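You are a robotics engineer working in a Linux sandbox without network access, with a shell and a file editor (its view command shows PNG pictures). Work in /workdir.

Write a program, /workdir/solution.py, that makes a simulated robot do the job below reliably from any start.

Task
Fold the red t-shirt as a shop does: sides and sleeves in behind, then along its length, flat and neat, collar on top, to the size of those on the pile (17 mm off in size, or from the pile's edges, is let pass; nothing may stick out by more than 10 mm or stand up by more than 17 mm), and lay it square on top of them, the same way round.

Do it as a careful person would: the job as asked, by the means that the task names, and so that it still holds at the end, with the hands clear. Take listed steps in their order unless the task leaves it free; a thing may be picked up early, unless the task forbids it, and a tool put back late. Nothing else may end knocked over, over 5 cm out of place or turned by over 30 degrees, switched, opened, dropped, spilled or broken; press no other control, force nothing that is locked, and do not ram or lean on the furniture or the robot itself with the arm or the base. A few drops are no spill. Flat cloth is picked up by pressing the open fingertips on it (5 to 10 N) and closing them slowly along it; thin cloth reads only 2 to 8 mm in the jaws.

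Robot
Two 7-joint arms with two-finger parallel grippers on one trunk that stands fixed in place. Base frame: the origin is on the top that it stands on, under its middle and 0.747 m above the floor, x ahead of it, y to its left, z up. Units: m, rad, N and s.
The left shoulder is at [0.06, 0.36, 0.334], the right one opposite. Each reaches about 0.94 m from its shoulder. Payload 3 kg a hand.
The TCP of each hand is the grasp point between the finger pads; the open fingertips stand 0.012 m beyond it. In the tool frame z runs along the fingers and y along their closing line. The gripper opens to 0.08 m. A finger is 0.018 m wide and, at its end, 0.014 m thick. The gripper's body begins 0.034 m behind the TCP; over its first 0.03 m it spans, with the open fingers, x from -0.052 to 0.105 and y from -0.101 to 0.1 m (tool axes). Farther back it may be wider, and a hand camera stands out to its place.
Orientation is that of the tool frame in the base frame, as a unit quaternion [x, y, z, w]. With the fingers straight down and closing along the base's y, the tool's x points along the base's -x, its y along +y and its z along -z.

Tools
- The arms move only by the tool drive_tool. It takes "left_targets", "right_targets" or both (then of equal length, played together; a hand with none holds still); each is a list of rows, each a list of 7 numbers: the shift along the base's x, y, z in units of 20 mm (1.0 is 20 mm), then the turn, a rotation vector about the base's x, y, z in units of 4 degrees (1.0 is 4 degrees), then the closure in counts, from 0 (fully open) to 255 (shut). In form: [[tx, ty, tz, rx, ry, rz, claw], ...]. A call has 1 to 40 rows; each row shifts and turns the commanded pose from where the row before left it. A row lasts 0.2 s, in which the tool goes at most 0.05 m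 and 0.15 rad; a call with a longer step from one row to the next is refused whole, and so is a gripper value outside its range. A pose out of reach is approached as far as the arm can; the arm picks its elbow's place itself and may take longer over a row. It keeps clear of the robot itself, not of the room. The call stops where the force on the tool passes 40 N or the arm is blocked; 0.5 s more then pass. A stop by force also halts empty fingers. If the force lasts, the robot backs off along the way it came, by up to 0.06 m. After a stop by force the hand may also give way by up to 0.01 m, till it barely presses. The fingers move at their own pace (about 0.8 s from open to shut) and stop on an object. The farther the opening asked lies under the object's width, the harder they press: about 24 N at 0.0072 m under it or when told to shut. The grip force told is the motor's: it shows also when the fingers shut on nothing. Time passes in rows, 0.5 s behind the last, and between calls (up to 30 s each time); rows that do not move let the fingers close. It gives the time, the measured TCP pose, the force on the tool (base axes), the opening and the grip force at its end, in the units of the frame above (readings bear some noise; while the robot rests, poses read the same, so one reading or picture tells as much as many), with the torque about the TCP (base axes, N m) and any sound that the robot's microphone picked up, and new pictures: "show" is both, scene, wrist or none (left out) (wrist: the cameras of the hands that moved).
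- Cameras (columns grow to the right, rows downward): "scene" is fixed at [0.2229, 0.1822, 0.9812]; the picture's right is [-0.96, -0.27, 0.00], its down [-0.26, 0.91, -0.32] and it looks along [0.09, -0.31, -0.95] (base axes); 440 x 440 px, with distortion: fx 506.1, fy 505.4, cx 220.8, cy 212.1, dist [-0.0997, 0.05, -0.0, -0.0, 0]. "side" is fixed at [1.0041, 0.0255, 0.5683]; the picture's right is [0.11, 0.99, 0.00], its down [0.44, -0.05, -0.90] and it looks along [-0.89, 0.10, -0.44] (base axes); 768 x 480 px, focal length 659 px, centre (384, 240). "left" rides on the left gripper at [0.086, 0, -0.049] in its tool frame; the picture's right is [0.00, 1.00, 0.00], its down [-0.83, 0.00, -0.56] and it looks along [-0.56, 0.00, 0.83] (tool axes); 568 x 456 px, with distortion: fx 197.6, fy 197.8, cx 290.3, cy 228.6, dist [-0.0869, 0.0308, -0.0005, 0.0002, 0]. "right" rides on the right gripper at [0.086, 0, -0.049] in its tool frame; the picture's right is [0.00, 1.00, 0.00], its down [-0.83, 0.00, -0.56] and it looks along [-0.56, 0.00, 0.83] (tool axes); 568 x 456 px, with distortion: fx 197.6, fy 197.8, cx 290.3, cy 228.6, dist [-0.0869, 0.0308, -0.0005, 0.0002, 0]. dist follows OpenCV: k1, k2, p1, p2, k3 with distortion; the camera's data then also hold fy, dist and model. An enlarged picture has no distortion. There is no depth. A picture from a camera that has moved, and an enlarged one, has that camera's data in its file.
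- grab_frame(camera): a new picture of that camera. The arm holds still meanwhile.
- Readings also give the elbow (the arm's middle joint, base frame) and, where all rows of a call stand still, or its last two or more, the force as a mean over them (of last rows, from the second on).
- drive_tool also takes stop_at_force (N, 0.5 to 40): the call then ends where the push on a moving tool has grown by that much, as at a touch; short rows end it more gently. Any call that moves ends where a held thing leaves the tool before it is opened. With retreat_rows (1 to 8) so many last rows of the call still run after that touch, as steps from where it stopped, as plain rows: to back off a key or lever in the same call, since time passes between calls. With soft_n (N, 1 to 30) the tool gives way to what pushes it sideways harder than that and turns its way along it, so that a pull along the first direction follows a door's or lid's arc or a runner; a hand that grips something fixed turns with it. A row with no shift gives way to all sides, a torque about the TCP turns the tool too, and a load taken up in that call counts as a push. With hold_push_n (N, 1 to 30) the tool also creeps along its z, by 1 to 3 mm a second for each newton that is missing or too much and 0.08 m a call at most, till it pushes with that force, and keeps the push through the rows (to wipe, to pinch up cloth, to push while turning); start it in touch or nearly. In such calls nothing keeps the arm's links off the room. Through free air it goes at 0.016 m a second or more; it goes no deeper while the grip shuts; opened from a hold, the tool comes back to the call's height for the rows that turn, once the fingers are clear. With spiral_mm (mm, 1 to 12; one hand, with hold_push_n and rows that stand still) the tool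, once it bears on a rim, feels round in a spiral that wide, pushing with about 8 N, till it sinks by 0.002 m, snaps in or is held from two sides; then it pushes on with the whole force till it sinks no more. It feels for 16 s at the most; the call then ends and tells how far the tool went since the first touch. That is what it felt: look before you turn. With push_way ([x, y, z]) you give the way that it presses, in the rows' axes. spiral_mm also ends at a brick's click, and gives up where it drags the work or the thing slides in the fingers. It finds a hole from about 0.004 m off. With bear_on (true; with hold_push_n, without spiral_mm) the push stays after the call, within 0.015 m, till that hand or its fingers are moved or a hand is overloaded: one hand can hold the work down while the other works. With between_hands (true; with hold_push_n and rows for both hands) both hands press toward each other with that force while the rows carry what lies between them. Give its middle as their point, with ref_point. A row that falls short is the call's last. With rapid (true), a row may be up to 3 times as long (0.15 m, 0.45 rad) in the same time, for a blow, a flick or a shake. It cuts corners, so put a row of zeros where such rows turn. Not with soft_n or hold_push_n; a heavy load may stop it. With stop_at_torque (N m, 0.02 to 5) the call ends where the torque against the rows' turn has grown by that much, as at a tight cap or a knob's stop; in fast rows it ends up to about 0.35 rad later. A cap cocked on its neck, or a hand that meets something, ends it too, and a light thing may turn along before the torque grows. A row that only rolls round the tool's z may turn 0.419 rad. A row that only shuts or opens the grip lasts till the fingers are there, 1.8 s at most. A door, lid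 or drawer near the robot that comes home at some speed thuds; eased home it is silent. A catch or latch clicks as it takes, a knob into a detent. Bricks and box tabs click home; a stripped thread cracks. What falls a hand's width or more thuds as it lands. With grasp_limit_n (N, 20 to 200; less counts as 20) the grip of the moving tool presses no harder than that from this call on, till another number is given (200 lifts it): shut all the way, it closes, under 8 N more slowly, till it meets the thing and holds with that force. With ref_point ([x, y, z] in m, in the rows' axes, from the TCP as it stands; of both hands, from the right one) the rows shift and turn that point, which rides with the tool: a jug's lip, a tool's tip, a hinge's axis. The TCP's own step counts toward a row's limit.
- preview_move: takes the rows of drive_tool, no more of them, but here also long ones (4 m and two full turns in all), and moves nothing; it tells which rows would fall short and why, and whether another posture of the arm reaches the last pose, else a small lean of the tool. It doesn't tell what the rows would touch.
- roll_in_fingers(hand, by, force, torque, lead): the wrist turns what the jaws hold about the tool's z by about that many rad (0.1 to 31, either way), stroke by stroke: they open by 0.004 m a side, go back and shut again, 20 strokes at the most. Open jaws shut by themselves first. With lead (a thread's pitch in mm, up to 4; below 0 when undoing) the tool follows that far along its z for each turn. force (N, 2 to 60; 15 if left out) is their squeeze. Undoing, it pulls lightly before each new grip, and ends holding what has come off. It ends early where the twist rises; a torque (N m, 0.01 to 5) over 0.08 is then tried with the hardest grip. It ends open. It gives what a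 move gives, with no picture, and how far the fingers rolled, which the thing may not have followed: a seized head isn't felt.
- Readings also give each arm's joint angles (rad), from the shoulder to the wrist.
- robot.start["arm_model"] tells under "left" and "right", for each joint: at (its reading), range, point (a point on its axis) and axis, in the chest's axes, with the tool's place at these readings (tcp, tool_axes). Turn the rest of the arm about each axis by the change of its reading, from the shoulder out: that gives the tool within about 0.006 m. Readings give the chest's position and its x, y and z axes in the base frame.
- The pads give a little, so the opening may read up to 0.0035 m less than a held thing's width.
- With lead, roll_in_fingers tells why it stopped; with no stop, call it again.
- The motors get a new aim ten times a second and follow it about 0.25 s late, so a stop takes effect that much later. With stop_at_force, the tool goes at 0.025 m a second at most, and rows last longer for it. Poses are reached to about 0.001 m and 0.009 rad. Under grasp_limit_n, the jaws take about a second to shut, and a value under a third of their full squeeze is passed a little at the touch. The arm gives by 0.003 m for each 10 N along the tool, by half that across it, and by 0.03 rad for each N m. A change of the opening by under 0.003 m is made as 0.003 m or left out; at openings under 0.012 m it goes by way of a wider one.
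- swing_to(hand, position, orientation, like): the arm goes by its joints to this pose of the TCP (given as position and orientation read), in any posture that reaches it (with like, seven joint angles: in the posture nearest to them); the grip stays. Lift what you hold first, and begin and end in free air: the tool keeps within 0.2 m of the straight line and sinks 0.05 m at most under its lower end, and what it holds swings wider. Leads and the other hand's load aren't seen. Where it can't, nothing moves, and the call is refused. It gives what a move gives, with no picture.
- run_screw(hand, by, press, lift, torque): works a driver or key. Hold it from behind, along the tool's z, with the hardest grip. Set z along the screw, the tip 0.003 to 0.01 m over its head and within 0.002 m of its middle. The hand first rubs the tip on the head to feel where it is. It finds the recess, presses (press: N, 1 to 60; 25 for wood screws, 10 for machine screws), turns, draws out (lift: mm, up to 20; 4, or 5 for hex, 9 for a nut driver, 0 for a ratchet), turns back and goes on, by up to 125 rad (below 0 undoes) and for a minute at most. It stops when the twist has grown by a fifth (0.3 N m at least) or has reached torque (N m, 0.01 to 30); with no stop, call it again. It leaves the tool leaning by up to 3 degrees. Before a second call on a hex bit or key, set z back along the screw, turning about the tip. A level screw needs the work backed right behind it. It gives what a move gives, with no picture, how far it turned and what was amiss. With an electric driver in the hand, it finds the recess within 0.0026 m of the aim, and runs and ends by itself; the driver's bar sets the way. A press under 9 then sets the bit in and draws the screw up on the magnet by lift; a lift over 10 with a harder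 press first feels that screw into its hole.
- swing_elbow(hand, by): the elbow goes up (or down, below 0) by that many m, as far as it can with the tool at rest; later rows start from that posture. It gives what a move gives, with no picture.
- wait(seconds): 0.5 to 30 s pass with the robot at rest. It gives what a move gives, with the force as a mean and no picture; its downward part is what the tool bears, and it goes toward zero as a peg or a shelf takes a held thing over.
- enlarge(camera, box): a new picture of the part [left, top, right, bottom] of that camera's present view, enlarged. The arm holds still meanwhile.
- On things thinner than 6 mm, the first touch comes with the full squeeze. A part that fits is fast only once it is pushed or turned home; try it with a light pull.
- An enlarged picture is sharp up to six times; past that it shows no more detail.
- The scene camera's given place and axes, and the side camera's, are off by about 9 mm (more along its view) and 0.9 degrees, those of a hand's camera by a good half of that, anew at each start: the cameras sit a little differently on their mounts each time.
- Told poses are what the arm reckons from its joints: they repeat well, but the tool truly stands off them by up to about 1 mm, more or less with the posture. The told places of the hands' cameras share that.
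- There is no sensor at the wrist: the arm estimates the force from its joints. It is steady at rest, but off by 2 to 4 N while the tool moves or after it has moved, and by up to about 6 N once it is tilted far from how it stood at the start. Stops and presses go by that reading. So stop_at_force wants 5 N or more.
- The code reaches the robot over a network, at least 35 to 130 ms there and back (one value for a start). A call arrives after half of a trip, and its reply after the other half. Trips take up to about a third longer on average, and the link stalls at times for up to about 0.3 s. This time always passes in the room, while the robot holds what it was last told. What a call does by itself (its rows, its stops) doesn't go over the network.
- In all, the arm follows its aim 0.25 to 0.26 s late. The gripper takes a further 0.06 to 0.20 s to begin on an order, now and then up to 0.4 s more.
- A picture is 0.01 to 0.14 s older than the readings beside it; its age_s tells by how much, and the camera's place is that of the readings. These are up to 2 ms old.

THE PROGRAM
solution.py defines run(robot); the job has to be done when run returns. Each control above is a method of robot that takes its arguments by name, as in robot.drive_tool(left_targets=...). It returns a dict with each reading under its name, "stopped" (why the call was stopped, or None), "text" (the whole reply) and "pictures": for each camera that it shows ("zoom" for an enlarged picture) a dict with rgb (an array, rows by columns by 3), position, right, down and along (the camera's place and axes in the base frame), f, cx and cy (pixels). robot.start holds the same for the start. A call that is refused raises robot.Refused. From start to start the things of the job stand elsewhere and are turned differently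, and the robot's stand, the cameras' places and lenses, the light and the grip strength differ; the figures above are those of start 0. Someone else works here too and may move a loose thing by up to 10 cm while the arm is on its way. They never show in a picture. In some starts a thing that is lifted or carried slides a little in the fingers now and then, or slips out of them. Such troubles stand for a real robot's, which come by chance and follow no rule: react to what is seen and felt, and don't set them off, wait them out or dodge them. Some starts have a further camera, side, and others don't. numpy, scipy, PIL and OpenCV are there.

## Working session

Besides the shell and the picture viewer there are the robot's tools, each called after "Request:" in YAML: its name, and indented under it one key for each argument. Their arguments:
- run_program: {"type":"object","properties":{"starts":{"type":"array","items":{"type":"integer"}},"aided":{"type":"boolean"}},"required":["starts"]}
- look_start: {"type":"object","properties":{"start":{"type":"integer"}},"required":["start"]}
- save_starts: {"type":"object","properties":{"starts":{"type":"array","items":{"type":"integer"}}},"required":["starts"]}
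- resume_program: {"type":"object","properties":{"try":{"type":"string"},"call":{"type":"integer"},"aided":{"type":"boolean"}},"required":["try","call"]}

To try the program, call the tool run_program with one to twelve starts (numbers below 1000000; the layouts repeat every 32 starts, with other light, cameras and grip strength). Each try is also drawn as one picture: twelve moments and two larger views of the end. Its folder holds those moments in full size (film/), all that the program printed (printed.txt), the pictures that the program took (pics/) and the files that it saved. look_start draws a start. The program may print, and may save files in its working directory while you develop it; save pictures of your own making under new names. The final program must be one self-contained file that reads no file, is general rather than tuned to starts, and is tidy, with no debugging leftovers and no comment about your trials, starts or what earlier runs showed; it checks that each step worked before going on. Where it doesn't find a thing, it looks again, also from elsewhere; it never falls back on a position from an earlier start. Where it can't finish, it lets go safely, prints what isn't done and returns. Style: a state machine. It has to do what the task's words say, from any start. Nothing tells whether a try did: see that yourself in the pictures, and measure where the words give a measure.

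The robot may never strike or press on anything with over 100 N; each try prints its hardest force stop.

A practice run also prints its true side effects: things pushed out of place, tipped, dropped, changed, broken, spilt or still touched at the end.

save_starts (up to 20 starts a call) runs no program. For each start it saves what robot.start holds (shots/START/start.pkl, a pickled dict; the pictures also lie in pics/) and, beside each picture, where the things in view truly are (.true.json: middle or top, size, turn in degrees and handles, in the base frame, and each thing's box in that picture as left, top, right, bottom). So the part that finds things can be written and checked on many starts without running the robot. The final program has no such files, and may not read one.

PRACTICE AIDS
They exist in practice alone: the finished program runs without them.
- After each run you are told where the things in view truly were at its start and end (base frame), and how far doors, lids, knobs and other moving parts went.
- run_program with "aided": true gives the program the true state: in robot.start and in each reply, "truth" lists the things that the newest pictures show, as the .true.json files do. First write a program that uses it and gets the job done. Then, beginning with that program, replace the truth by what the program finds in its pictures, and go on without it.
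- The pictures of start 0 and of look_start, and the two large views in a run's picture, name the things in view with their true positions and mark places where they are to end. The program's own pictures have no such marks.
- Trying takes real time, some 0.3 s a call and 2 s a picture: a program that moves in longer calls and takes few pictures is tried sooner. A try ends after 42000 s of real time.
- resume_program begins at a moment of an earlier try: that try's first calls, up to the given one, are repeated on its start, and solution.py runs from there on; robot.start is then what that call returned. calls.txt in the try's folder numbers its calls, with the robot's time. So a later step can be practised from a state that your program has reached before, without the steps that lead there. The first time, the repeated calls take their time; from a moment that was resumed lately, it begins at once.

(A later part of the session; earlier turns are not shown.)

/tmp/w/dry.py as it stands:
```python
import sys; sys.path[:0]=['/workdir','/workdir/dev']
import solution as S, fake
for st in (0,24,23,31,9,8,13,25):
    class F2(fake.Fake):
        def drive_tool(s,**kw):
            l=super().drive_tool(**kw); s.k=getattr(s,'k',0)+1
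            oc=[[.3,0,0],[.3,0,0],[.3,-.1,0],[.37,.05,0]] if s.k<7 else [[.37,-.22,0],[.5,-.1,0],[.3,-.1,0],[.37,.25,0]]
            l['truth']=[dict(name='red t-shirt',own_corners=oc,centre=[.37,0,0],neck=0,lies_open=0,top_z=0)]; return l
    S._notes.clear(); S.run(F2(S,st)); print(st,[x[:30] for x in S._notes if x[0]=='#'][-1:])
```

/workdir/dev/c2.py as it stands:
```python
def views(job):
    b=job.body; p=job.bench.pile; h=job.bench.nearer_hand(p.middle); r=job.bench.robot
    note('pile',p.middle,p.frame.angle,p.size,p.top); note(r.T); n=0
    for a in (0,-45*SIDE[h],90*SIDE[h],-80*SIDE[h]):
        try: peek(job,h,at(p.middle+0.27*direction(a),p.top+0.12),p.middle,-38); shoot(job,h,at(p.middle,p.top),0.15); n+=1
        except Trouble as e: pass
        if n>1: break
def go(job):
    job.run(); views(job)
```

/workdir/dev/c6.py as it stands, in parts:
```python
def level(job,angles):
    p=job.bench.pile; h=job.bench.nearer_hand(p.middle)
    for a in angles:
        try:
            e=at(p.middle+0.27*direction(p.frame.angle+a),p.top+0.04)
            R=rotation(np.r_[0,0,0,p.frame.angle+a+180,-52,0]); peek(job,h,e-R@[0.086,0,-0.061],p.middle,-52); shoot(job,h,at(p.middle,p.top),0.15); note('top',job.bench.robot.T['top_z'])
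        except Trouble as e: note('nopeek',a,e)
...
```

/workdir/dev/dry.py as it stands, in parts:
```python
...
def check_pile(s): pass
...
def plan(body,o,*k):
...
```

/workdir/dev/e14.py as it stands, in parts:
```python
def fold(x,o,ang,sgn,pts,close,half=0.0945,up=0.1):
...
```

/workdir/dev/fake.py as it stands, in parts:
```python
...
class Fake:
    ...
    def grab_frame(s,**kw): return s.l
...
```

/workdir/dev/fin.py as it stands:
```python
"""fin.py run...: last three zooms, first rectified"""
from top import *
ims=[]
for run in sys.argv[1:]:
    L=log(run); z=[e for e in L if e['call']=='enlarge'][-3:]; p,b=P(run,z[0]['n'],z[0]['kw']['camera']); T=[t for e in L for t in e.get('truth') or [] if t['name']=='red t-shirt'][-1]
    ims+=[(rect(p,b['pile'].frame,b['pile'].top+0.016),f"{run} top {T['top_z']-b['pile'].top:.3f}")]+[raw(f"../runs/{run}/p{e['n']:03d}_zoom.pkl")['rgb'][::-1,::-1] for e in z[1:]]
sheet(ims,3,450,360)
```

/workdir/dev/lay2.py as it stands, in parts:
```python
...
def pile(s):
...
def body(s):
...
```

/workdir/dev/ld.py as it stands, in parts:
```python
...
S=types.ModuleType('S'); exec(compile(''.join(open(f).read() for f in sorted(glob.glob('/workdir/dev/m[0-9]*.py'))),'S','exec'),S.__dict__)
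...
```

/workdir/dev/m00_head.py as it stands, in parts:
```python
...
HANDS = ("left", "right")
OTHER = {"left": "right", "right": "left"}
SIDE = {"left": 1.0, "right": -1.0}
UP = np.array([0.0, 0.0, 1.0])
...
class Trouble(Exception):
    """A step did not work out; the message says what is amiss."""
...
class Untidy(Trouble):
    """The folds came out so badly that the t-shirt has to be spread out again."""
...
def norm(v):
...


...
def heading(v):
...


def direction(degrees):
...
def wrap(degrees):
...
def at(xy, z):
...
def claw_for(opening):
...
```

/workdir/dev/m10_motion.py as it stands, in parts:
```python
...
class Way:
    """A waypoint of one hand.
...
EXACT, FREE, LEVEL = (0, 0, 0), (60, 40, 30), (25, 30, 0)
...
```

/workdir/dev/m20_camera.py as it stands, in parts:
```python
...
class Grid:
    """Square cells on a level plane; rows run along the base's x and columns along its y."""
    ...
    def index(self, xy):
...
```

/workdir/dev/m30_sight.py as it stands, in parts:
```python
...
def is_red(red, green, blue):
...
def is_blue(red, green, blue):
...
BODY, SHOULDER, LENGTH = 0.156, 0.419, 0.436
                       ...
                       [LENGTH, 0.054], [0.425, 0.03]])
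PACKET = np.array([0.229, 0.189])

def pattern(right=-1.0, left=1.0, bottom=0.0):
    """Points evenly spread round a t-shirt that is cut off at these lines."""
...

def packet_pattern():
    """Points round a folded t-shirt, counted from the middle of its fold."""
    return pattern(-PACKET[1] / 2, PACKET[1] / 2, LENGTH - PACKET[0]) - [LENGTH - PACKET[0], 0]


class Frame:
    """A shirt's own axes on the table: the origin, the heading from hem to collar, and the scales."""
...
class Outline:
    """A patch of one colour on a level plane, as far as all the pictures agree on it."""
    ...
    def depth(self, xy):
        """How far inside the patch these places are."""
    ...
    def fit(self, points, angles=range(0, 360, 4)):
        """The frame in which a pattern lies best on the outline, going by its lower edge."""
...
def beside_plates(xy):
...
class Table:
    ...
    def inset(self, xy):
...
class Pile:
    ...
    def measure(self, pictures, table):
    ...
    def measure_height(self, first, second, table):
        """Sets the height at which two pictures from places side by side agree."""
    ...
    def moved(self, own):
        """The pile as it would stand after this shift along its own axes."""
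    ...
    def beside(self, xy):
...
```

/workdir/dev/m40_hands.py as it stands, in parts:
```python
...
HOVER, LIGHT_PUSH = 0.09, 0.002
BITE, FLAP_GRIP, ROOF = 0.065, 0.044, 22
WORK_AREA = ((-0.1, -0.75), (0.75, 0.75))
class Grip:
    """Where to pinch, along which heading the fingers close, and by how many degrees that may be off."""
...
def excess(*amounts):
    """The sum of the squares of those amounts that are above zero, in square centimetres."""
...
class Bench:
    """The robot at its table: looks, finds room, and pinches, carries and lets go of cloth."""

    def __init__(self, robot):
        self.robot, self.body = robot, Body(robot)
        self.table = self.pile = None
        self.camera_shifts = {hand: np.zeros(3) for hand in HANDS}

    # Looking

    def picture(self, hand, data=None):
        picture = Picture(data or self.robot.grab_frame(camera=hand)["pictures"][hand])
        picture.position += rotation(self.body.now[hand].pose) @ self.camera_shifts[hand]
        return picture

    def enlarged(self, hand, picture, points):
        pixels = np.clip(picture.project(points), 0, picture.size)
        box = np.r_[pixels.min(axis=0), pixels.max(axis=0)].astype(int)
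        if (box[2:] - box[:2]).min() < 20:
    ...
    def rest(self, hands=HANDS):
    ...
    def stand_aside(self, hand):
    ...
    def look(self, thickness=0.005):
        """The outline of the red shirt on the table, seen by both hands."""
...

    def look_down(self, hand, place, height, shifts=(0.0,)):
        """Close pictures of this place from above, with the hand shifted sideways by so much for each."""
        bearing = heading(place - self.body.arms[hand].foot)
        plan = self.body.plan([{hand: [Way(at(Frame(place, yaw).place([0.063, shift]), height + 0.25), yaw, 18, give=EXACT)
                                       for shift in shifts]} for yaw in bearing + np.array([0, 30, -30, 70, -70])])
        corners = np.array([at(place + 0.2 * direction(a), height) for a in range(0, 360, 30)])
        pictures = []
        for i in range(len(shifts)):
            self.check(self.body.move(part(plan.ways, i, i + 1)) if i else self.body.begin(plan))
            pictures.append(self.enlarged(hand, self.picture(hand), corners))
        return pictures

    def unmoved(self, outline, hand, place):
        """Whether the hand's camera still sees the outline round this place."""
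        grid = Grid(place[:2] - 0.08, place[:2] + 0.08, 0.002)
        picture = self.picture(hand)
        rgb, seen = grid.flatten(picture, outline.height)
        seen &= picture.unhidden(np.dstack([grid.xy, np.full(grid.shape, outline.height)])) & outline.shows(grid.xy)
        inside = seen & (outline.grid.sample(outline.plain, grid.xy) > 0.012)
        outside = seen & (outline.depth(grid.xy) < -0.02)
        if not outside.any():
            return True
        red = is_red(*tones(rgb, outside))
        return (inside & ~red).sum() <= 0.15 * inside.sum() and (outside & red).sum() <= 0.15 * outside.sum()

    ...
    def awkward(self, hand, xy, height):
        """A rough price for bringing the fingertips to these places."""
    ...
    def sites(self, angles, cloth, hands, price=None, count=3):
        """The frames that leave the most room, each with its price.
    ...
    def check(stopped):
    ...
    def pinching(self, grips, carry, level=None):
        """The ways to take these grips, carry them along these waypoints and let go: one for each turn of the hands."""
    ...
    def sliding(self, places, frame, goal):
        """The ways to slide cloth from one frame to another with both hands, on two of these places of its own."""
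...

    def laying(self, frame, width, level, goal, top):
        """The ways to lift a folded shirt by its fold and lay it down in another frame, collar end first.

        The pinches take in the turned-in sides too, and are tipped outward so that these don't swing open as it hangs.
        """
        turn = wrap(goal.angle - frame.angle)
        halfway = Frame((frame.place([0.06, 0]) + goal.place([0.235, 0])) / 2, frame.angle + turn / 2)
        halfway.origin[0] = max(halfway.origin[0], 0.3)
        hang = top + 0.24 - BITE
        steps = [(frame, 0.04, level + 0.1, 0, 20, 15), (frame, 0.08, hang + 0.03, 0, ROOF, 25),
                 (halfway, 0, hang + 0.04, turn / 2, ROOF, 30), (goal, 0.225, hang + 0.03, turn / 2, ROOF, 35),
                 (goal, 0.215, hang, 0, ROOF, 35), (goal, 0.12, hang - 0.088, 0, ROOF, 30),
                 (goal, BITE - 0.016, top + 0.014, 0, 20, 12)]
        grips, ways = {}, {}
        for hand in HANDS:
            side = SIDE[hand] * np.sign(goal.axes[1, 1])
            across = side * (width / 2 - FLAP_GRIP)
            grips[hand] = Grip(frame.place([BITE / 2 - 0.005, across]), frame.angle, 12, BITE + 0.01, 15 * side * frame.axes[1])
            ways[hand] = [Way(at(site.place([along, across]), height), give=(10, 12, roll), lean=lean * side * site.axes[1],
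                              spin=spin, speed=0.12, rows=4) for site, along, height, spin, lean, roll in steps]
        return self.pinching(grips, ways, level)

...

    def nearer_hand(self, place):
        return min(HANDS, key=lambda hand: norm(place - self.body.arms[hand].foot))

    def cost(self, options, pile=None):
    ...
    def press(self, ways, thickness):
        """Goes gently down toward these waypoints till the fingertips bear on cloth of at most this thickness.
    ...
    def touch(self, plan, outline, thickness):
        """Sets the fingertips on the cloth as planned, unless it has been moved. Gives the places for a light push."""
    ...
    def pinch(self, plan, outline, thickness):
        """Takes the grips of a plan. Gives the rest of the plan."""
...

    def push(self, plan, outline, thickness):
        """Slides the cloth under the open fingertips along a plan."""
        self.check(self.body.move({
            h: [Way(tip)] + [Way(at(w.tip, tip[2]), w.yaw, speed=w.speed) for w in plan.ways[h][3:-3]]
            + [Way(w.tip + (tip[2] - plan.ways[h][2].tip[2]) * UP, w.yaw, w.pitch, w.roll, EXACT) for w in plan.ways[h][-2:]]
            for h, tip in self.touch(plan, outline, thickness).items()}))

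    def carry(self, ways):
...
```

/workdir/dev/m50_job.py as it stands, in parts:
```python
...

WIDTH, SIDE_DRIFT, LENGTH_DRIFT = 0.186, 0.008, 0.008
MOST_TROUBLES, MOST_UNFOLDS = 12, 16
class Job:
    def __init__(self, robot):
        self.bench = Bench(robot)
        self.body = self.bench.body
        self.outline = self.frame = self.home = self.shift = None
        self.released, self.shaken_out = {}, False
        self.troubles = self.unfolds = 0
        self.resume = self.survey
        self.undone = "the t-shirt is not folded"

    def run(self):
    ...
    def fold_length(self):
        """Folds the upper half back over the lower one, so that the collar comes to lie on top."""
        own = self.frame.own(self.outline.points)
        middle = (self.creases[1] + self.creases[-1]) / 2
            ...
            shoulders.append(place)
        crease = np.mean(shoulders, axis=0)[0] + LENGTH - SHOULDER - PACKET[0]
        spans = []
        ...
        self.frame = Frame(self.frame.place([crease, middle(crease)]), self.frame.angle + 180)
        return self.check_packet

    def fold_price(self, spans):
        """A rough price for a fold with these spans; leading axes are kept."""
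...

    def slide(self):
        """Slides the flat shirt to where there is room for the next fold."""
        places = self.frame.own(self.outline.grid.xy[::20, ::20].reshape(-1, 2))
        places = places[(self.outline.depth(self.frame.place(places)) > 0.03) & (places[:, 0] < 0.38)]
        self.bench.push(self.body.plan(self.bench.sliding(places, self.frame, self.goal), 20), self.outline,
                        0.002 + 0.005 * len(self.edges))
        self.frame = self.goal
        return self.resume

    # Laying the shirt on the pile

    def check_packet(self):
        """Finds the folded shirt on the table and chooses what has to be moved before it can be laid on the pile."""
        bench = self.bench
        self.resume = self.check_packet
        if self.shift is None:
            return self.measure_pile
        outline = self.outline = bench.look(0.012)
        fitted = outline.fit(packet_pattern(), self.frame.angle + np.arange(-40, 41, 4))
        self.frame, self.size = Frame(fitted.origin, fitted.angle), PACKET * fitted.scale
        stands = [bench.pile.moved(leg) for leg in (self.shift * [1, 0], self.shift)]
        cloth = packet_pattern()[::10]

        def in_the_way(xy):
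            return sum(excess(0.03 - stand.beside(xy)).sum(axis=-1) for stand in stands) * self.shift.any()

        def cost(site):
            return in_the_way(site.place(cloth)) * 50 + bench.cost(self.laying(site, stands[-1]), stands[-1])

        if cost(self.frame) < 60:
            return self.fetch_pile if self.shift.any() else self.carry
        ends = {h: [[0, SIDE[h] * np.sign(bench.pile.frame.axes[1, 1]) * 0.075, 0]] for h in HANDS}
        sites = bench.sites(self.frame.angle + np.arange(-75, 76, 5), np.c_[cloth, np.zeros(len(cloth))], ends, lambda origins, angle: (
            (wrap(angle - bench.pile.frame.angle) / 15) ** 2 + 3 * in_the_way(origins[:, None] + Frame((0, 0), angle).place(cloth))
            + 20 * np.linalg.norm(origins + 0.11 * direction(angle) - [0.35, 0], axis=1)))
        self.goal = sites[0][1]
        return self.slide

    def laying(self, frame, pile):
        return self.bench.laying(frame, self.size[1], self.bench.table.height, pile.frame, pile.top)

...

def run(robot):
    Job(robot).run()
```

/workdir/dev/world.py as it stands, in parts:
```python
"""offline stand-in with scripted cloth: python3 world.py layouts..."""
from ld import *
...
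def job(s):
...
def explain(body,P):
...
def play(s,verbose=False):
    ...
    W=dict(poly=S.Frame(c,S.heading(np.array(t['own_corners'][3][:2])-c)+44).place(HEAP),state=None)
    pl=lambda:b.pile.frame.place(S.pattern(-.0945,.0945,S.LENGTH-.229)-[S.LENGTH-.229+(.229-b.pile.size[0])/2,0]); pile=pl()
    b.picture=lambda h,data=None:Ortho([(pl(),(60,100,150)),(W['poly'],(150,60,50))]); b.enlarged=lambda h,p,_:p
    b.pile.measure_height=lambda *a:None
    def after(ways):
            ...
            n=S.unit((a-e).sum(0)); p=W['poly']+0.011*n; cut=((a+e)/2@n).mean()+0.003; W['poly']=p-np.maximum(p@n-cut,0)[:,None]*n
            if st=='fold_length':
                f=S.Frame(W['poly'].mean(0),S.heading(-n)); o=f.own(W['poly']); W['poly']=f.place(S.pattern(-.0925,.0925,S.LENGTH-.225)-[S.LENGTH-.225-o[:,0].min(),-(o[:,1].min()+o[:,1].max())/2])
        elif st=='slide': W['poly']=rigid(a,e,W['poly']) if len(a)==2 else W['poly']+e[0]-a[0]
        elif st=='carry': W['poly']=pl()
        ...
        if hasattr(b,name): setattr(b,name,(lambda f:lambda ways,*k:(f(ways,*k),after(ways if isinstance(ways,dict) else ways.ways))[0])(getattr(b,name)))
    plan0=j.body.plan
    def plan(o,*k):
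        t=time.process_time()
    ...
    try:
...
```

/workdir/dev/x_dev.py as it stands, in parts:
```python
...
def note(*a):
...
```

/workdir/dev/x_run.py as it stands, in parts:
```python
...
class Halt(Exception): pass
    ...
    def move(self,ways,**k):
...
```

View /workdir/v/a.png

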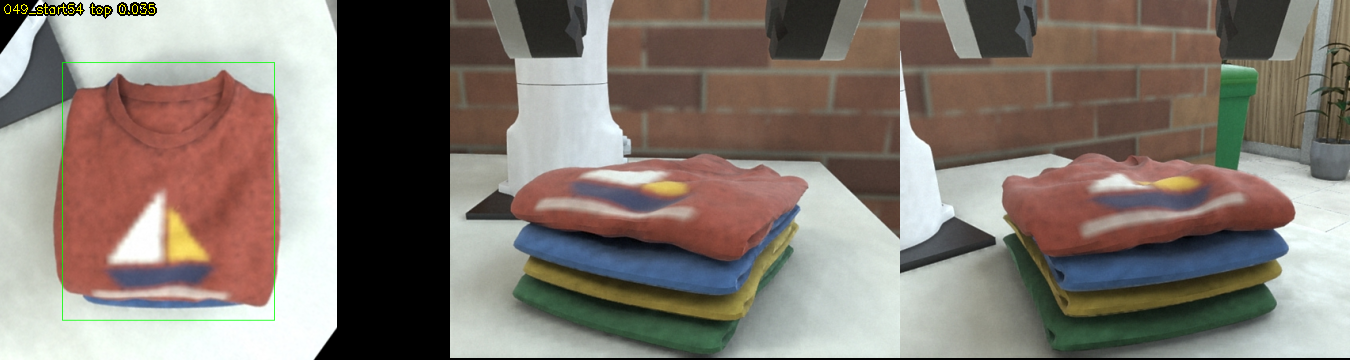

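```bash
cd /workdir/dev; cat > c9.py <<'E'
def go(job):
    B=job.bench; b=job.body; B.rest()
    for sh in ([-0.05,0.14],[0.05,-0.14]):
        sh=np.array(sh); pile=B.pile; h='left'; m=pile.moved(sh)
        P=b.plan(B.pinching({h:Grip(pile.middle,pile.frame.angle+90,20,0.075)},{h:[Way(at(m.middle,pile.top),speed=0.06)]},pile.top))
        B.push(P,None,0.014); B.pile=b.pile=m; r=B.robot.grab_frame(camera=h); note(m.middle,[(t['name'],t.get('centre'),t.get('corners'),t.get('top_z'),t.get('turn')) for t in r['truth']])
    job.check_pile(); views(job)
E
python3 mk.py "go=go" 044_start54 29 c2.py c9.py; Z=0.062 python3 dry.py 22 | cut -c1-200; tail -8 ../runs/046_start54/calls.txt | cut -c1-80
```

```text
resume 044_start54 at call 190 check_pile
   plan 0 of 2 cost 4.4 s 0.0 l [0.29, 0.499][-8, 31]->[0.281, 0.35, 0.056][-8, 31, 0]
   plan 0 of 2 cost 3.2 s 0.0 l [0.281, 0.35][-12, 31]->[0.29, 0.499, 0.056][-12, 31, 0]

202 311.0 s drive_tool
203 314.0 s drive_tool
204 316.0 s drive_tool
205 316.2 s grab_frame
206 320.6 s swing_to
207 320.7 s enlarge
208 323.1 s drive_tool
209 323.2 s enlarge
```

Request:
resume_program:
  try: "046_start54"
  call: 204
  aided: true

```text
start 54: the program ran to its end; ended at 354 s after 27 calls; force stops 0; side effects: none; picture: runs/050_start54/film.png
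truly, at the start (base frame, m): red t-shirt middle [0.226, 0.037, 0.014], its own corners (two of the hem, then the upper outer ends) [[0.281, 0.049, -0.005], [0.221, 0.032, -0.006], [0.207, 0.105, -0.006], [0.245, -0.084, -0.006]], the middle of its top edge [0.174, 0.013, -0.006], 22% lying open; folded blue t-shirt middle [0.293, 0.499, 0.044], turned 67.0 degrees; folded yellow t-shirt middle [0.286, 0.506, 0.023], turned 68.0 degrees; folded green t-shirt middle [0.289, 0.497, 0.003], turned 65.0 degrees
truly, at the end (base frame, m): red t-shirt middle [0.298, 0.501, 0.065], its own corners (two of the hem, then the upper outer ends) [[0.192, 0.519, 0.065], [0.215, 0.592, 0.065], [0.274, 0.501, 0.06], [0.296, 0.531, 0.064]], the middle of its top edge [0.214, 0.531, 0.063], 29% lying open; folded blue t-shirt middle [0.293, 0.506, 0.044], turned 66.0 degrees; folded yellow t-shirt middle [0.285, 0.513, 0.023], turned 67.0 degrees; folded green t-shirt middle [0.289, 0.503, 0.003], turned 64.0 degrees
```

```bash
cd /workdir/dev; cut -c1-420 ../runs/050_start54/notes.txt | grep -v plan; python3 fin.py 050_start54
```

```text
[0.281, 0.35] [('red t-shirt', [0.29, 0.362, 0.066], [[0.23, 0.495, 0.058], [0.156, 0.328, 0.073], [0.339, 0.235, 0.065], [0.406, 0.41, 0.073]], 0.086, None), ('folded blue t-shirt', [0.285, 0.368, 0.044], None, None, None), ('folded yellow t-shirt', [0.277, 0.375, 0.023], None, None, None), ('folded green t-shirt', [0.281, 0.366, 0.003], None, None, None)]
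[0.29, 0.499] [('red t-shirt', [0.298, 0.501, 0.065], [[0.225, 0.629, 0.061], [0.162, 0.461, 0.069], [0.346, 0.373, 0.066], [0.414, 0.549, 0.073]], 0.084, None), ('folded blue t-shirt', [0.293, 0.506, 0.044], None, None, None), ('folded yellow t-shirt', [0.285, 0.513, 0.023], None, None, None), ('folded green t-shirt', [0.289, 0.503, 0.003], None, None, None)]
#19 (m18) check_pile t 341.7 w 201 open 0.29 top 0.084
pile [0.29, 0.499] 156.705 [0.219, 0.177] 0.056
{'name': 'red t-shirt', 'centre': [0.298, 0.501, 0.065], 'corners': [[0.225, 0.629, 0.061], [0.162, 0.461, 0.069], [0.346, 0.373, 0.066], [0.414, 0.549, 0.073]], 'top_z': 0.084, 'own_corners': [[0.192, 0.519, 0.065], [0.215, 0.592, 0.065], [0.274, 0.501, 0.06], [0.296, 0.531, 0.064]], 'lies_open': 0.29, 'neck': [0.214, 0.531, 0.063]}
END t 353.8 w 210
along [0.009 0.219] across [-0.111  0.096] widths [0.194, 0.195, 0.197, 0.201, 0.206, 0.205, 0.206, 0.185]
```

```bash
cd /workdir/dev; mkdir -p old/ctx7; cp m*0_*.py old/ctx7/
python3 - <<'E'
s=open('m40_hands.py').read()
a=s.index('    def laying(');b=s.index('    def nearer_hand(')
s=s[:a]+'''    def laying(self, frame, level, pile, hands=HANDS):
        """The ways to lift a folded shirt by its fold and lay it on a pile, collar end first.

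        The pinches reach in as far as the sleeves, so that the side folds don't swing open as it hangs.
        """
        goal, hang = pile.frame, pile.top + HANGING
        turn = wrap(goal.angle - frame.angle)
        halfway = Frame((frame.place([0.08, 0]) + goal.place([0.225, 0])) / 2, frame.angle + turn / 2)
        halfway.origin[0] = max(halfway.origin[0], 0.3)
        steps = [(frame, 0.04, level + 0.1, 0, 15), (frame, 0.08, hang + 0.03, 0, 25),
                 (halfway, 0, hang + 0.04, turn / 2, 30), (goal, 0.225, hang + 0.03, turn / 2, 35),
                 (goal, 0.215, hang, 0, 35), (goal, 0.12, hang - 0.095, 0, 30), (goal, BITE - 0.024, pile.top + 0.014, 0, 12)]
        grips, ways = {}, {}
        for hand in hands:
            side = SIDE[hand] * np.sign(goal.axes[1, 1]) * (len(hands) - 1)
            grips[hand] = Grip(frame.place([BITE / 2 - 0.004, 0.05 * side]), frame.angle, 3 + 9 * abs(side),
                               BITE + 0.008, 15 * side * frame.axes[1])
            ways[hand] = [Way(at(site.place([along, 0.05 * side]), height), give=(10 * abs(side), 12, roll), spin=spin,
                              lean=20 * side * site.axes[1], speed=0.15, rows=3) for site, along, height, spin, roll in steps]
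        return self.pinching(grips, ways, level)

    def dragging(self, pile, legs):
        """The ways to draw a pile through these places on its own axes, by a hand on its top."""
        return [ways for hand in self.nearest_first(pile.middle) for ways in self.pinching(
            {hand: Grip(pile.middle, heading(pile.moved(legs[0]).middle - self.body.arms[hand].foot) + 90, 60, 0.075)},
            {hand: [Way(at(pile.moved(leg).middle, pile.top), speed=0.08) for leg in legs]}, pile.top)]

    def patting(self, own, opening):
        """The ways to press on the top of the pile at this place of its own, with the fingers across it."""
        place = self.pile.frame.place(own)
        return [ways for hand in self.nearest_first(place) for ways in self.pinching(
            {hand: Grip(place, self.pile.frame.angle + 90, 10, opening)}, {hand: [Way(at(place, self.pile.top))]}, self.pile.top)]

'''+s[b:]
s=s.replace('''    def nearer_hand(self, place):
        return min(HANDS, key=lambda hand: norm(place - self.body.arms[hand].foot))
''','''    def nearest_first(self, place):
        return sorted(HANDS, key=lambda hand: norm(place - self.body.arms[hand].foot))
''')
s=s.replace("BITE, FLAP_GRIP, ROOF = 0.065, 0.044, 22","# How much of a folded shirt is taken between the fingers to carry it, and how far it then hangs down.\nBITE, HANGING = 0.07, 0.19")
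open('m40_hands.py','w').write(s)
E
sed -i 's/nearer_hand(p.middle)/nearest_first(p.middle)[0]/' c2.py c6.py
cat > t7.py <<'E'
from world import *
for s in map(int,sys.argv[1:]):
    j=job(s); b=j.bench; p=b.pile
    if s==4: p.frame=S.Frame(p.frame.place([.22,0]),p.frame.angle-180)
    out=[]
    for hs in (S.HANDS,('left',),('right',)):
        t=time.time()
        if len(hs)==1: b.rest(); b.stand_aside(S.OTHER[hs[0]])
        try:
            P=j.body.plan(b.laying(p.frame,p.top,p,hs)); out.append(f'{P.cost:.0f}')
            if os.environ.get('D') and len(hs)==2: explain(j.body,P)
        except S.NoWay as e: out.append('x')
    print(s,np.round(p.middle,2),round(p.frame.angle),*out,end=' | ')
E
python3 t7.py $(seq 0 31)
```

```text
0 [0.28 0.49] 161 14 11 x | 1 [0.21 0.57] 174 x 11 x | 2 [0.4  0.42] 164 1 1 x | 3 [0.34 0.4 ] 154 5 4 4 | 4 [ 0.34 -0.43] 9 18 x 47 | 5 [ 0.19 -0.14] 16 x 22 35 | 6 [0.3  0.25] 196 39 14 2 | 7 [ 0.37 -0.53] 347 x x 31 | 8 [0.22 0.57] 154 x 10 x | 9 [0.2  0.58] 174 x 9 x | 10 [0.3  0.54] 174 x 2 x | 11 [0.19 0.59] 194 x 9 x | 12 [ 0.37 -0.53] 344 x x 38 | 13 [0.28 0.46] 157 12 16 x | 14 [0.32 0.48] 130 10 5 x | 15 [0.19 0.54] 153 x 26 x | 16 [0.31 0.45] 185 11 5 x | 17 [0.41 0.49] 121 x 1 x | 18 [ 0.24 -0.13] 42 80 1 x | 19 [ 0.21 -0.52] 34 x x 25 | 20 [ 0.3  -0.47] 342 54 x x | 21 [ 0.18 -0.61] 8 x x 11 | 22 [0.29 0.5 ] 157 7 8 x | 23 [0.35 0.55] 182 x 1 x | 24 [0.29 0.45] 150 8 14 x | 25 [0.3  0.39] 196 20 20 15 | 26 [ 0.23 -0.58] 31 x x 9 | 27 [0.29 0.27] 193 32 23 4 | 28 [0.38 0.37] 143 14 1 2 | 29 [ 0.27 -0.24] 26 65 43 x | 30 [0.39 0.4 ] 160 12 1 10 | 31 [0.38 0.41] 171 2 1 x | 
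```

```bash
cd /workdir/dev; python3 - <<'E'
s=open('m50_job.py').read()
a=s.index('    def slide(self):');b=s.index('def run(robot):')
s=s[:a]+'''    def slide(self):
        """Slides the flat shirt to where there is room for the next step."""
        places = self.frame.own(self.outline.grid.xy[::16, ::16].reshape(-1, 2))
        places = places[(self.outline.depth(self.frame.place(places)) > 0.025) & (places[:, 0] < 0.38)]
        self.bench.push(self.body.plan(self.bench.sliding(places, self.frame, self.goal), 20), self.outline,
                        0.002 + 0.005 * len(self.edges))
        self.frame = self.goal
        self.slides += 1
        return self.resume

    # Laying the shirt on the pile

    def measure_pile(self):
        """Measures the pile from close above, and finds how far it has to come for both hands to reach over it."""
        bench, pile = self.bench, self.bench.pile
        self.resume = self.measure_pile
        bench.rest()
        first, second, above = bench.look_down(pile.middle, pile.top, (-0.05, 0.05, 0.0))
        pile.measure_height(first, second, bench.table)
        pile.measure([above], bench.table)
        self.shift = self.pile_shift() if self.home is None else np.zeros(2)
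        self.slides = 0
        return self.check_packet

    def pile_shift(self):
        bench, pile = self.bench, self.bench.pile

        def reach(stand):
            return bench.cost(bench.laying(stand.frame, stand.top + 0.05, stand), stand)

        best = (reach(pile), np.zeros(2))
        shifts = Grid((-0.26, -0.36), (0.27, 0.37), 0.02).xy.reshape(-1, 2).round(3)
        rim = pile.frame.place(packet_pattern()[::3])
        prices = 30 * np.abs(shifts).sum(axis=1)
        for share in ([0.5, 0], [1, 0], [1, 0.3], [1, 0.6], [1, 1]):
            rims = rim + (shifts * share @ pile.frame.axes)[:, None]
            prices += 20 * excess(min(beside_plates(rim).min() - 0.003, 0.01) - beside_plates(rims).min(axis=1),
                                  0.07 - np.linalg.norm(rims, axis=2).min(axis=1), -0.03 - bench.table.inset(rims).min(axis=1))
        for hand in HANDS:
            across = SIDE[hand] * np.sign(pile.frame.axes[1, 1]) * 0.05
            for along, height in ((0.03, 0.08), (0.225, 0.26)):
                prices += bench.awkward(hand, pile.frame.place(shifts + [along, across]), height)
        for _ in range(8):
            if best[0] < 22:
                break
            shift = shifts[prices.argmin()]
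            prices[np.linalg.norm(shifts - shift, axis=1) < 0.045] = np.inf
            cost = reach(pile.moved(shift))
            if cost < best[0]:
                cost += 0.1 * bench.cost(bench.dragging(pile, (shift * [1, 0], shift)))
                best = min(best, (cost, shift), key=lambda choice: choice[0])
        return best[1]

    def check_packet(self):
        """Measures the folded shirt on the table and chooses what has to be moved before it can go on the pile."""
        bench = self.bench
        self.resume = self.check_packet
        outline = self.outline = bench.look(0.012)
        cloth = packet_pattern(FOLDED)
        fitted = outline.fit(cloth, self.frame.angle + np.arange(-40, 41, 4))
        self.frame = Frame(fitted.origin, fitted.angle)
        if np.abs(np.ptp(self.frame.own(outline.points), axis=0) - FOLDED).max() > 0.022 or outline.printed < 0.001:
            raise Untidy("the folded t-shirt has not got the size of the others, with its front on top")
        self.undone = "the folded t-shirt does not lie on the pile"
        stands, cloth = [bench.pile.moved(leg) for leg in (self.shift * [1, 0], self.shift)], cloth[::10]

        def in_the_way(xy):
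            return sum(excess(0.025 - stand.beside(xy)).sum(axis=-1) for stand in stands) * self.shift.any()

        def price(origins, angle):
            return ((wrap(angle - bench.pile.frame.angle) / 25) ** 2
                    + 3 * in_the_way(origins[:, None] + Frame((0, 0), angle).place(cloth))
                    + 20 * np.linalg.norm(origins + 0.11 * direction(angle) - [0.35, 0], axis=1))

        clear = in_the_way(self.frame.place(cloth)) < 4
        if self.slides < 3 and not (clear and bench.cost(bench.laying(self.frame, bench.table.height, stands[1]), stands[1]) < 70):
            grips = {h: [[0.03, SIDE[h] * np.sign(bench.pile.frame.axes[1, 1]) * 0.05, 0]] for h in HANDS}
            self.goal = bench.sites(self.frame.angle + np.arange(-70, 71, 5), np.c_[cloth, 0 * cloth[:, 0]], grips, price, 1)[0][1]
            if np.abs(self.goal.place(cloth) - self.frame.place(cloth)).max() > 0.03:
                return self.slide
        return self.fetch_pile if self.shift.any() and clear else self.carry

    def fetch_pile(self):
        """Draws the pile to where both hands reach over it."""
        self.home, self.resume = self.bench.pile.middle, self.measure_pile
        self.bench.drag((self.shift * [1, 0], self.shift), 0.008)
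        return self.measure_pile

    def carry(self):
        """Lays the folded shirt on the pile: with both hands, which keeps it flatter, or else with one."""
        bench = self.bench
        level = bench.level(self.frame.place([BITE, 0]))
        try:
            plan = self.body.plan(bench.laying(self.frame, level, bench.pile))
        except NoWay:
            hand = bench.nearest_first(bench.pile.middle)[0]
            bench.stand_aside(OTHER[hand])
            plan = self.body.plan(bench.laying(self.frame, level, bench.pile, [hand]))
        ways = bench.pinch(plan, self.outline, 0.012)
        self.resume = self.check_pile
        bench.carry(ways)
        return self.pat

    def pat(self):
        """Presses the fold flat, and smooths the front by opening the fingers on it."""
        bench = self.bench
        bench.rest()
        for own, first, last in (([0.15, 0], 0.025, 0.06), ([0.085, 0], 0.025, 0.06),
                                 ([0.028, 0.04], 0.05, 0.05), ([0.028, -0.04], 0.05, 0.05)):
            try:
                plan = self.body.plan(bench.patting(own, first), 40)
            except NoWay:
                continue
            (hand, tip), = bench.touch(plan, None, 0.012).items()
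            bench.check(self.body.move({hand: [Way(tip, claw=claw_for(opening)) for opening in np.arange(first, last + 0.001, 0.007)]
                                        + plan.ways[hand][1::-1]}))
        return self.check_pile

    def check_pile(self):
        """Compares the edges of the shirt with those of the pile under it."""
        bench, pile = self.bench, self.bench.pile
        self.resume = self.check_pile
        outline = self.outline = bench.look_at_pile(is_red)
        if outline.area < 0.02:
            raise Untidy("the t-shirt does not lie on the pile")
        own = pile.frame.own(outline.points) - [pile.size[0] / 2, 0]
        beyond = np.array([-own.min(axis=0), own.max(axis=0)]) - pile.size / 2
        if max(np.abs(beyond).max(), np.abs(beyond.sum(axis=0)).max()) <= TOLERANCE:
            self.undone, self.resume = "the pile is not back in its place", self.finish
            return self.finish
        fitted = outline.fit(packet_pattern(), pile.frame.angle + np.arange(-40, 41, 4))
        self.frame = Frame(fitted.origin, fitted.angle)
        if np.abs(np.ptp(self.frame.own(outline.points), axis=0) - pile.size).max() > TOLERANCE:
            raise Untidy("the t-shirt has lost its shape on the way to the pile")
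        self.troubles += 1
        return self.carry

    def return_pile(self):
        """Draws the pile back to where it stood, and looks where it has got to."""
        bench = self.bench
        bench.rest()
        off = bench.pile.frame.axes @ (self.home - bench.pile.middle)
        bench.drag((off * [0, 1], off), 0.016)
        seen = bench.look_at_pile(lambda *tone: is_red(*tone) | is_blue(*tone))
        if seen.area < 0.02:
            raise Trouble("the pile is not in sight")
        bench.set_pile(bench.pile.moved(bench.pile.frame.axes @ (seen.middle - bench.pile.middle)))
        if norm(self.home - bench.pile.middle) > 0.025:
            raise Trouble("the pile has not come all the way")
        self.home = None
        return self.resume

    def finish(self):
        if self.home is not None:
            return self.return_pile
        self.bench.rest()
        print("Done: the red t-shirt lies folded on the pile.")


'''+s[b:]
s=s.replace("WIDTH, SIDE_DRIFT, LENGTH_DRIFT = 0.186, 0.008, 0.008","""# The size to fold to: the shirt loses some length and gains some width on its way to the pile.
FOLDED, TOLERANCE = np.array([0.235, 0.181]), 0.017
WIDTH, SIDE_DRIFT, LENGTH_DRIFT = FOLDED[1] - 0.007, 0.008, -0.003""")
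s=s.replace("        self.troubles = self.unfolds = 0","        self.troubles = self.unfolds = self.slides = 0")
s=s.replace("LENGTH - SHOULDER - PACKET[0]","LENGTH - SHOULDER - FOLDED[0]").replace("        return self.check_packet\n\n    def fold_price","        return self.measure_pile\n\n    def fold_price")
open('m50_job.py','w').write(s)

s=open('m30_sight.py').read()
s=s.replace('''def packet_pattern():
    """Points round a folded t-shirt, counted from the middle of its fold."""
    return pattern(-PACKET[1] / 2, PACKET[1] / 2, LENGTH - PACKET[0]) - [LENGTH - PACKET[0], 0]''','''def packet_pattern(size=PACKET):
    """Points round a folded t-shirt, counted from the middle of its fold."""
    return pattern(-size[1] / 2, size[1] / 2, LENGTH - size[0]) - [LENGTH - size[0], 0]''')
s=s.replace("PACKET = np.array([0.229, 0.189])","PACKET = np.array([0.22, 0.18])")
open('m30_sight.py','w').write(s)

s=open('m40_hands.py').read()
s=s.replace('''    def look_down(self, hand, place, height, shifts=(0.0,)):
        """Close pictures of this place from above, with the hand shifted sideways by so much for each."""
''','''    def look_down(self, place, height, shifts=(0.0,)):
        """Close pictures of this place from above, with a hand shifted sideways by so much for each."""
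        hand = self.nearest_first(place)[0]
''')
s=s.replace('''    def unmoved(self, outline, hand, place):''','''    def look_at_pile(self, colour):
        """The outline of what lies on the pile."""
        middle, top = self.pile.middle, self.pile.top
        return Outline(self.look_down(middle, top), colour, top + 0.014, self.table, Grid(middle - 0.2, middle + 0.2, 0.0015))

    def unmoved(self, outline, hand, place):''')
s=s.replace('''    # Looking

''','''    def set_pile(self, pile):
        self.pile = self.body.pile = pile

    def level(self, place):
        """The height of what the shirt lies on at this place."""
        return self.pile.top if self.pile.beside(place) < 0 else self.table.height

    # Looking

''')
s=s.replace('''    def push(self, plan, outline, thickness):
        """Slides the cloth under the open fingertips along a plan."""
        self.check(self.body.move({
            h: [Way(tip)] + [Way(at(w.tip, tip[2]), w.yaw, speed=w.speed) for w in plan.ways[h][3:-3]]
            + [Way(w.tip + (tip[2] - plan.ways[h][2].tip[2]) * UP, w.yaw, w.pitch, w.roll, EXACT) for w in plan.ways[h][-2:]]
            for h, tip in self.touch(plan, outline, thickness).items()}))
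''','''    def push(self, plan, outline, thickness, deeper=0.0):
        """Slides what is under the open fingertips along a plan."""
        self.check(self.body.move({
            h: [Way(at(w.tip, tip[2] - deeper), w.yaw, speed=w.speed) for w in plan.ways[h][2:-3]]
            + [Way(w.tip + (tip[2] - plan.ways[h][2].tip[2]) * UP, w.yaw, w.pitch, w.roll, EXACT) for w in plan.ways[h][-2:]]
            for h, tip in self.touch(plan, outline, thickness).items()}))

    def drag(self, legs, thickness):
        """Draws the pile through these places on its own axes."""
        self.push(self.body.plan(self.dragging(self.pile, legs)), None, thickness, LIGHT_PUSH)
        self.set_pile(self.pile.moved(legs[-1]))
''')
open('m40_hands.py','w').write(s)
s=open('world.py').read()
s=s.replace("S.pattern(-.0925,.0925,S.LENGTH-.225)-[S.LENGTH-.225-o[:,0].min()","S.pattern(-.0905,.0905,S.LENGTH-.235)-[S.LENGTH-.235-o[:,0].min()")
s=s.replace("pl=lambda:b.pile.frame.place(S.pattern(-.0945,.0945,S.LENGTH-.229)-[S.LENGTH-.229+(.229-b.pile.size[0])/2,0]); pile=pl()","if s==4: b.pile.frame=S.Frame(b.pile.frame.place([.22,0]),b.pile.frame.angle-180)\n    pl=lambda:b.pile.frame.place(S.packet_pattern()-[(.22-b.pile.size[0])/2,0]); pile=pl()")
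s=s.replace("(W['poly'],(150,60,50))]);","(W['poly'],(150,60,50))]+[(W['poly'].mean(0)+0.025*np.array([[1,1],[1,-1],[-1,-1],[-1,1]]),(200,200,200))]*W.get('print',0));")
s=s.replace("            if st=='fold_length':\n","            if st=='fold_length':\n                W['print']=1\n")
s=s.replace("    plan0=j.body.plan\n","    press0=b.press\n    def press(ways,t): j.bench.robot.floor=next(iter(ways.values())).tip[2]; r=press0(ways,t); j.bench.robot.floor=-0.006; return r\n    b.press=press\n    plan0=j.body.plan\n")
open('world.py','w').write(s)
E
python3 world.py 22 1
```

```text
Done: the red t-shirt lies folded on the pile.
22 draw_out 1 spread 3 lay_by_hem 2 fold_side 7 fold_side 4 fold_length 61 slide 1 fold_length 62 measure_pile 35/2s carry 35 pat 12 1 0 1 finish
Done: the red t-shirt lies folded on the pile.
1 draw_out 1 spread 4 lay_by_hem 2 fold_side 18 fold_side 5 fold_length 46/3s slide 1 fold_length 91 measure_pile 39 fetch_pile [-0.18, 0.28] 1 measure_pile 39 carry 39 pat 1 0 0 0 finish return_pile 1 finish
```

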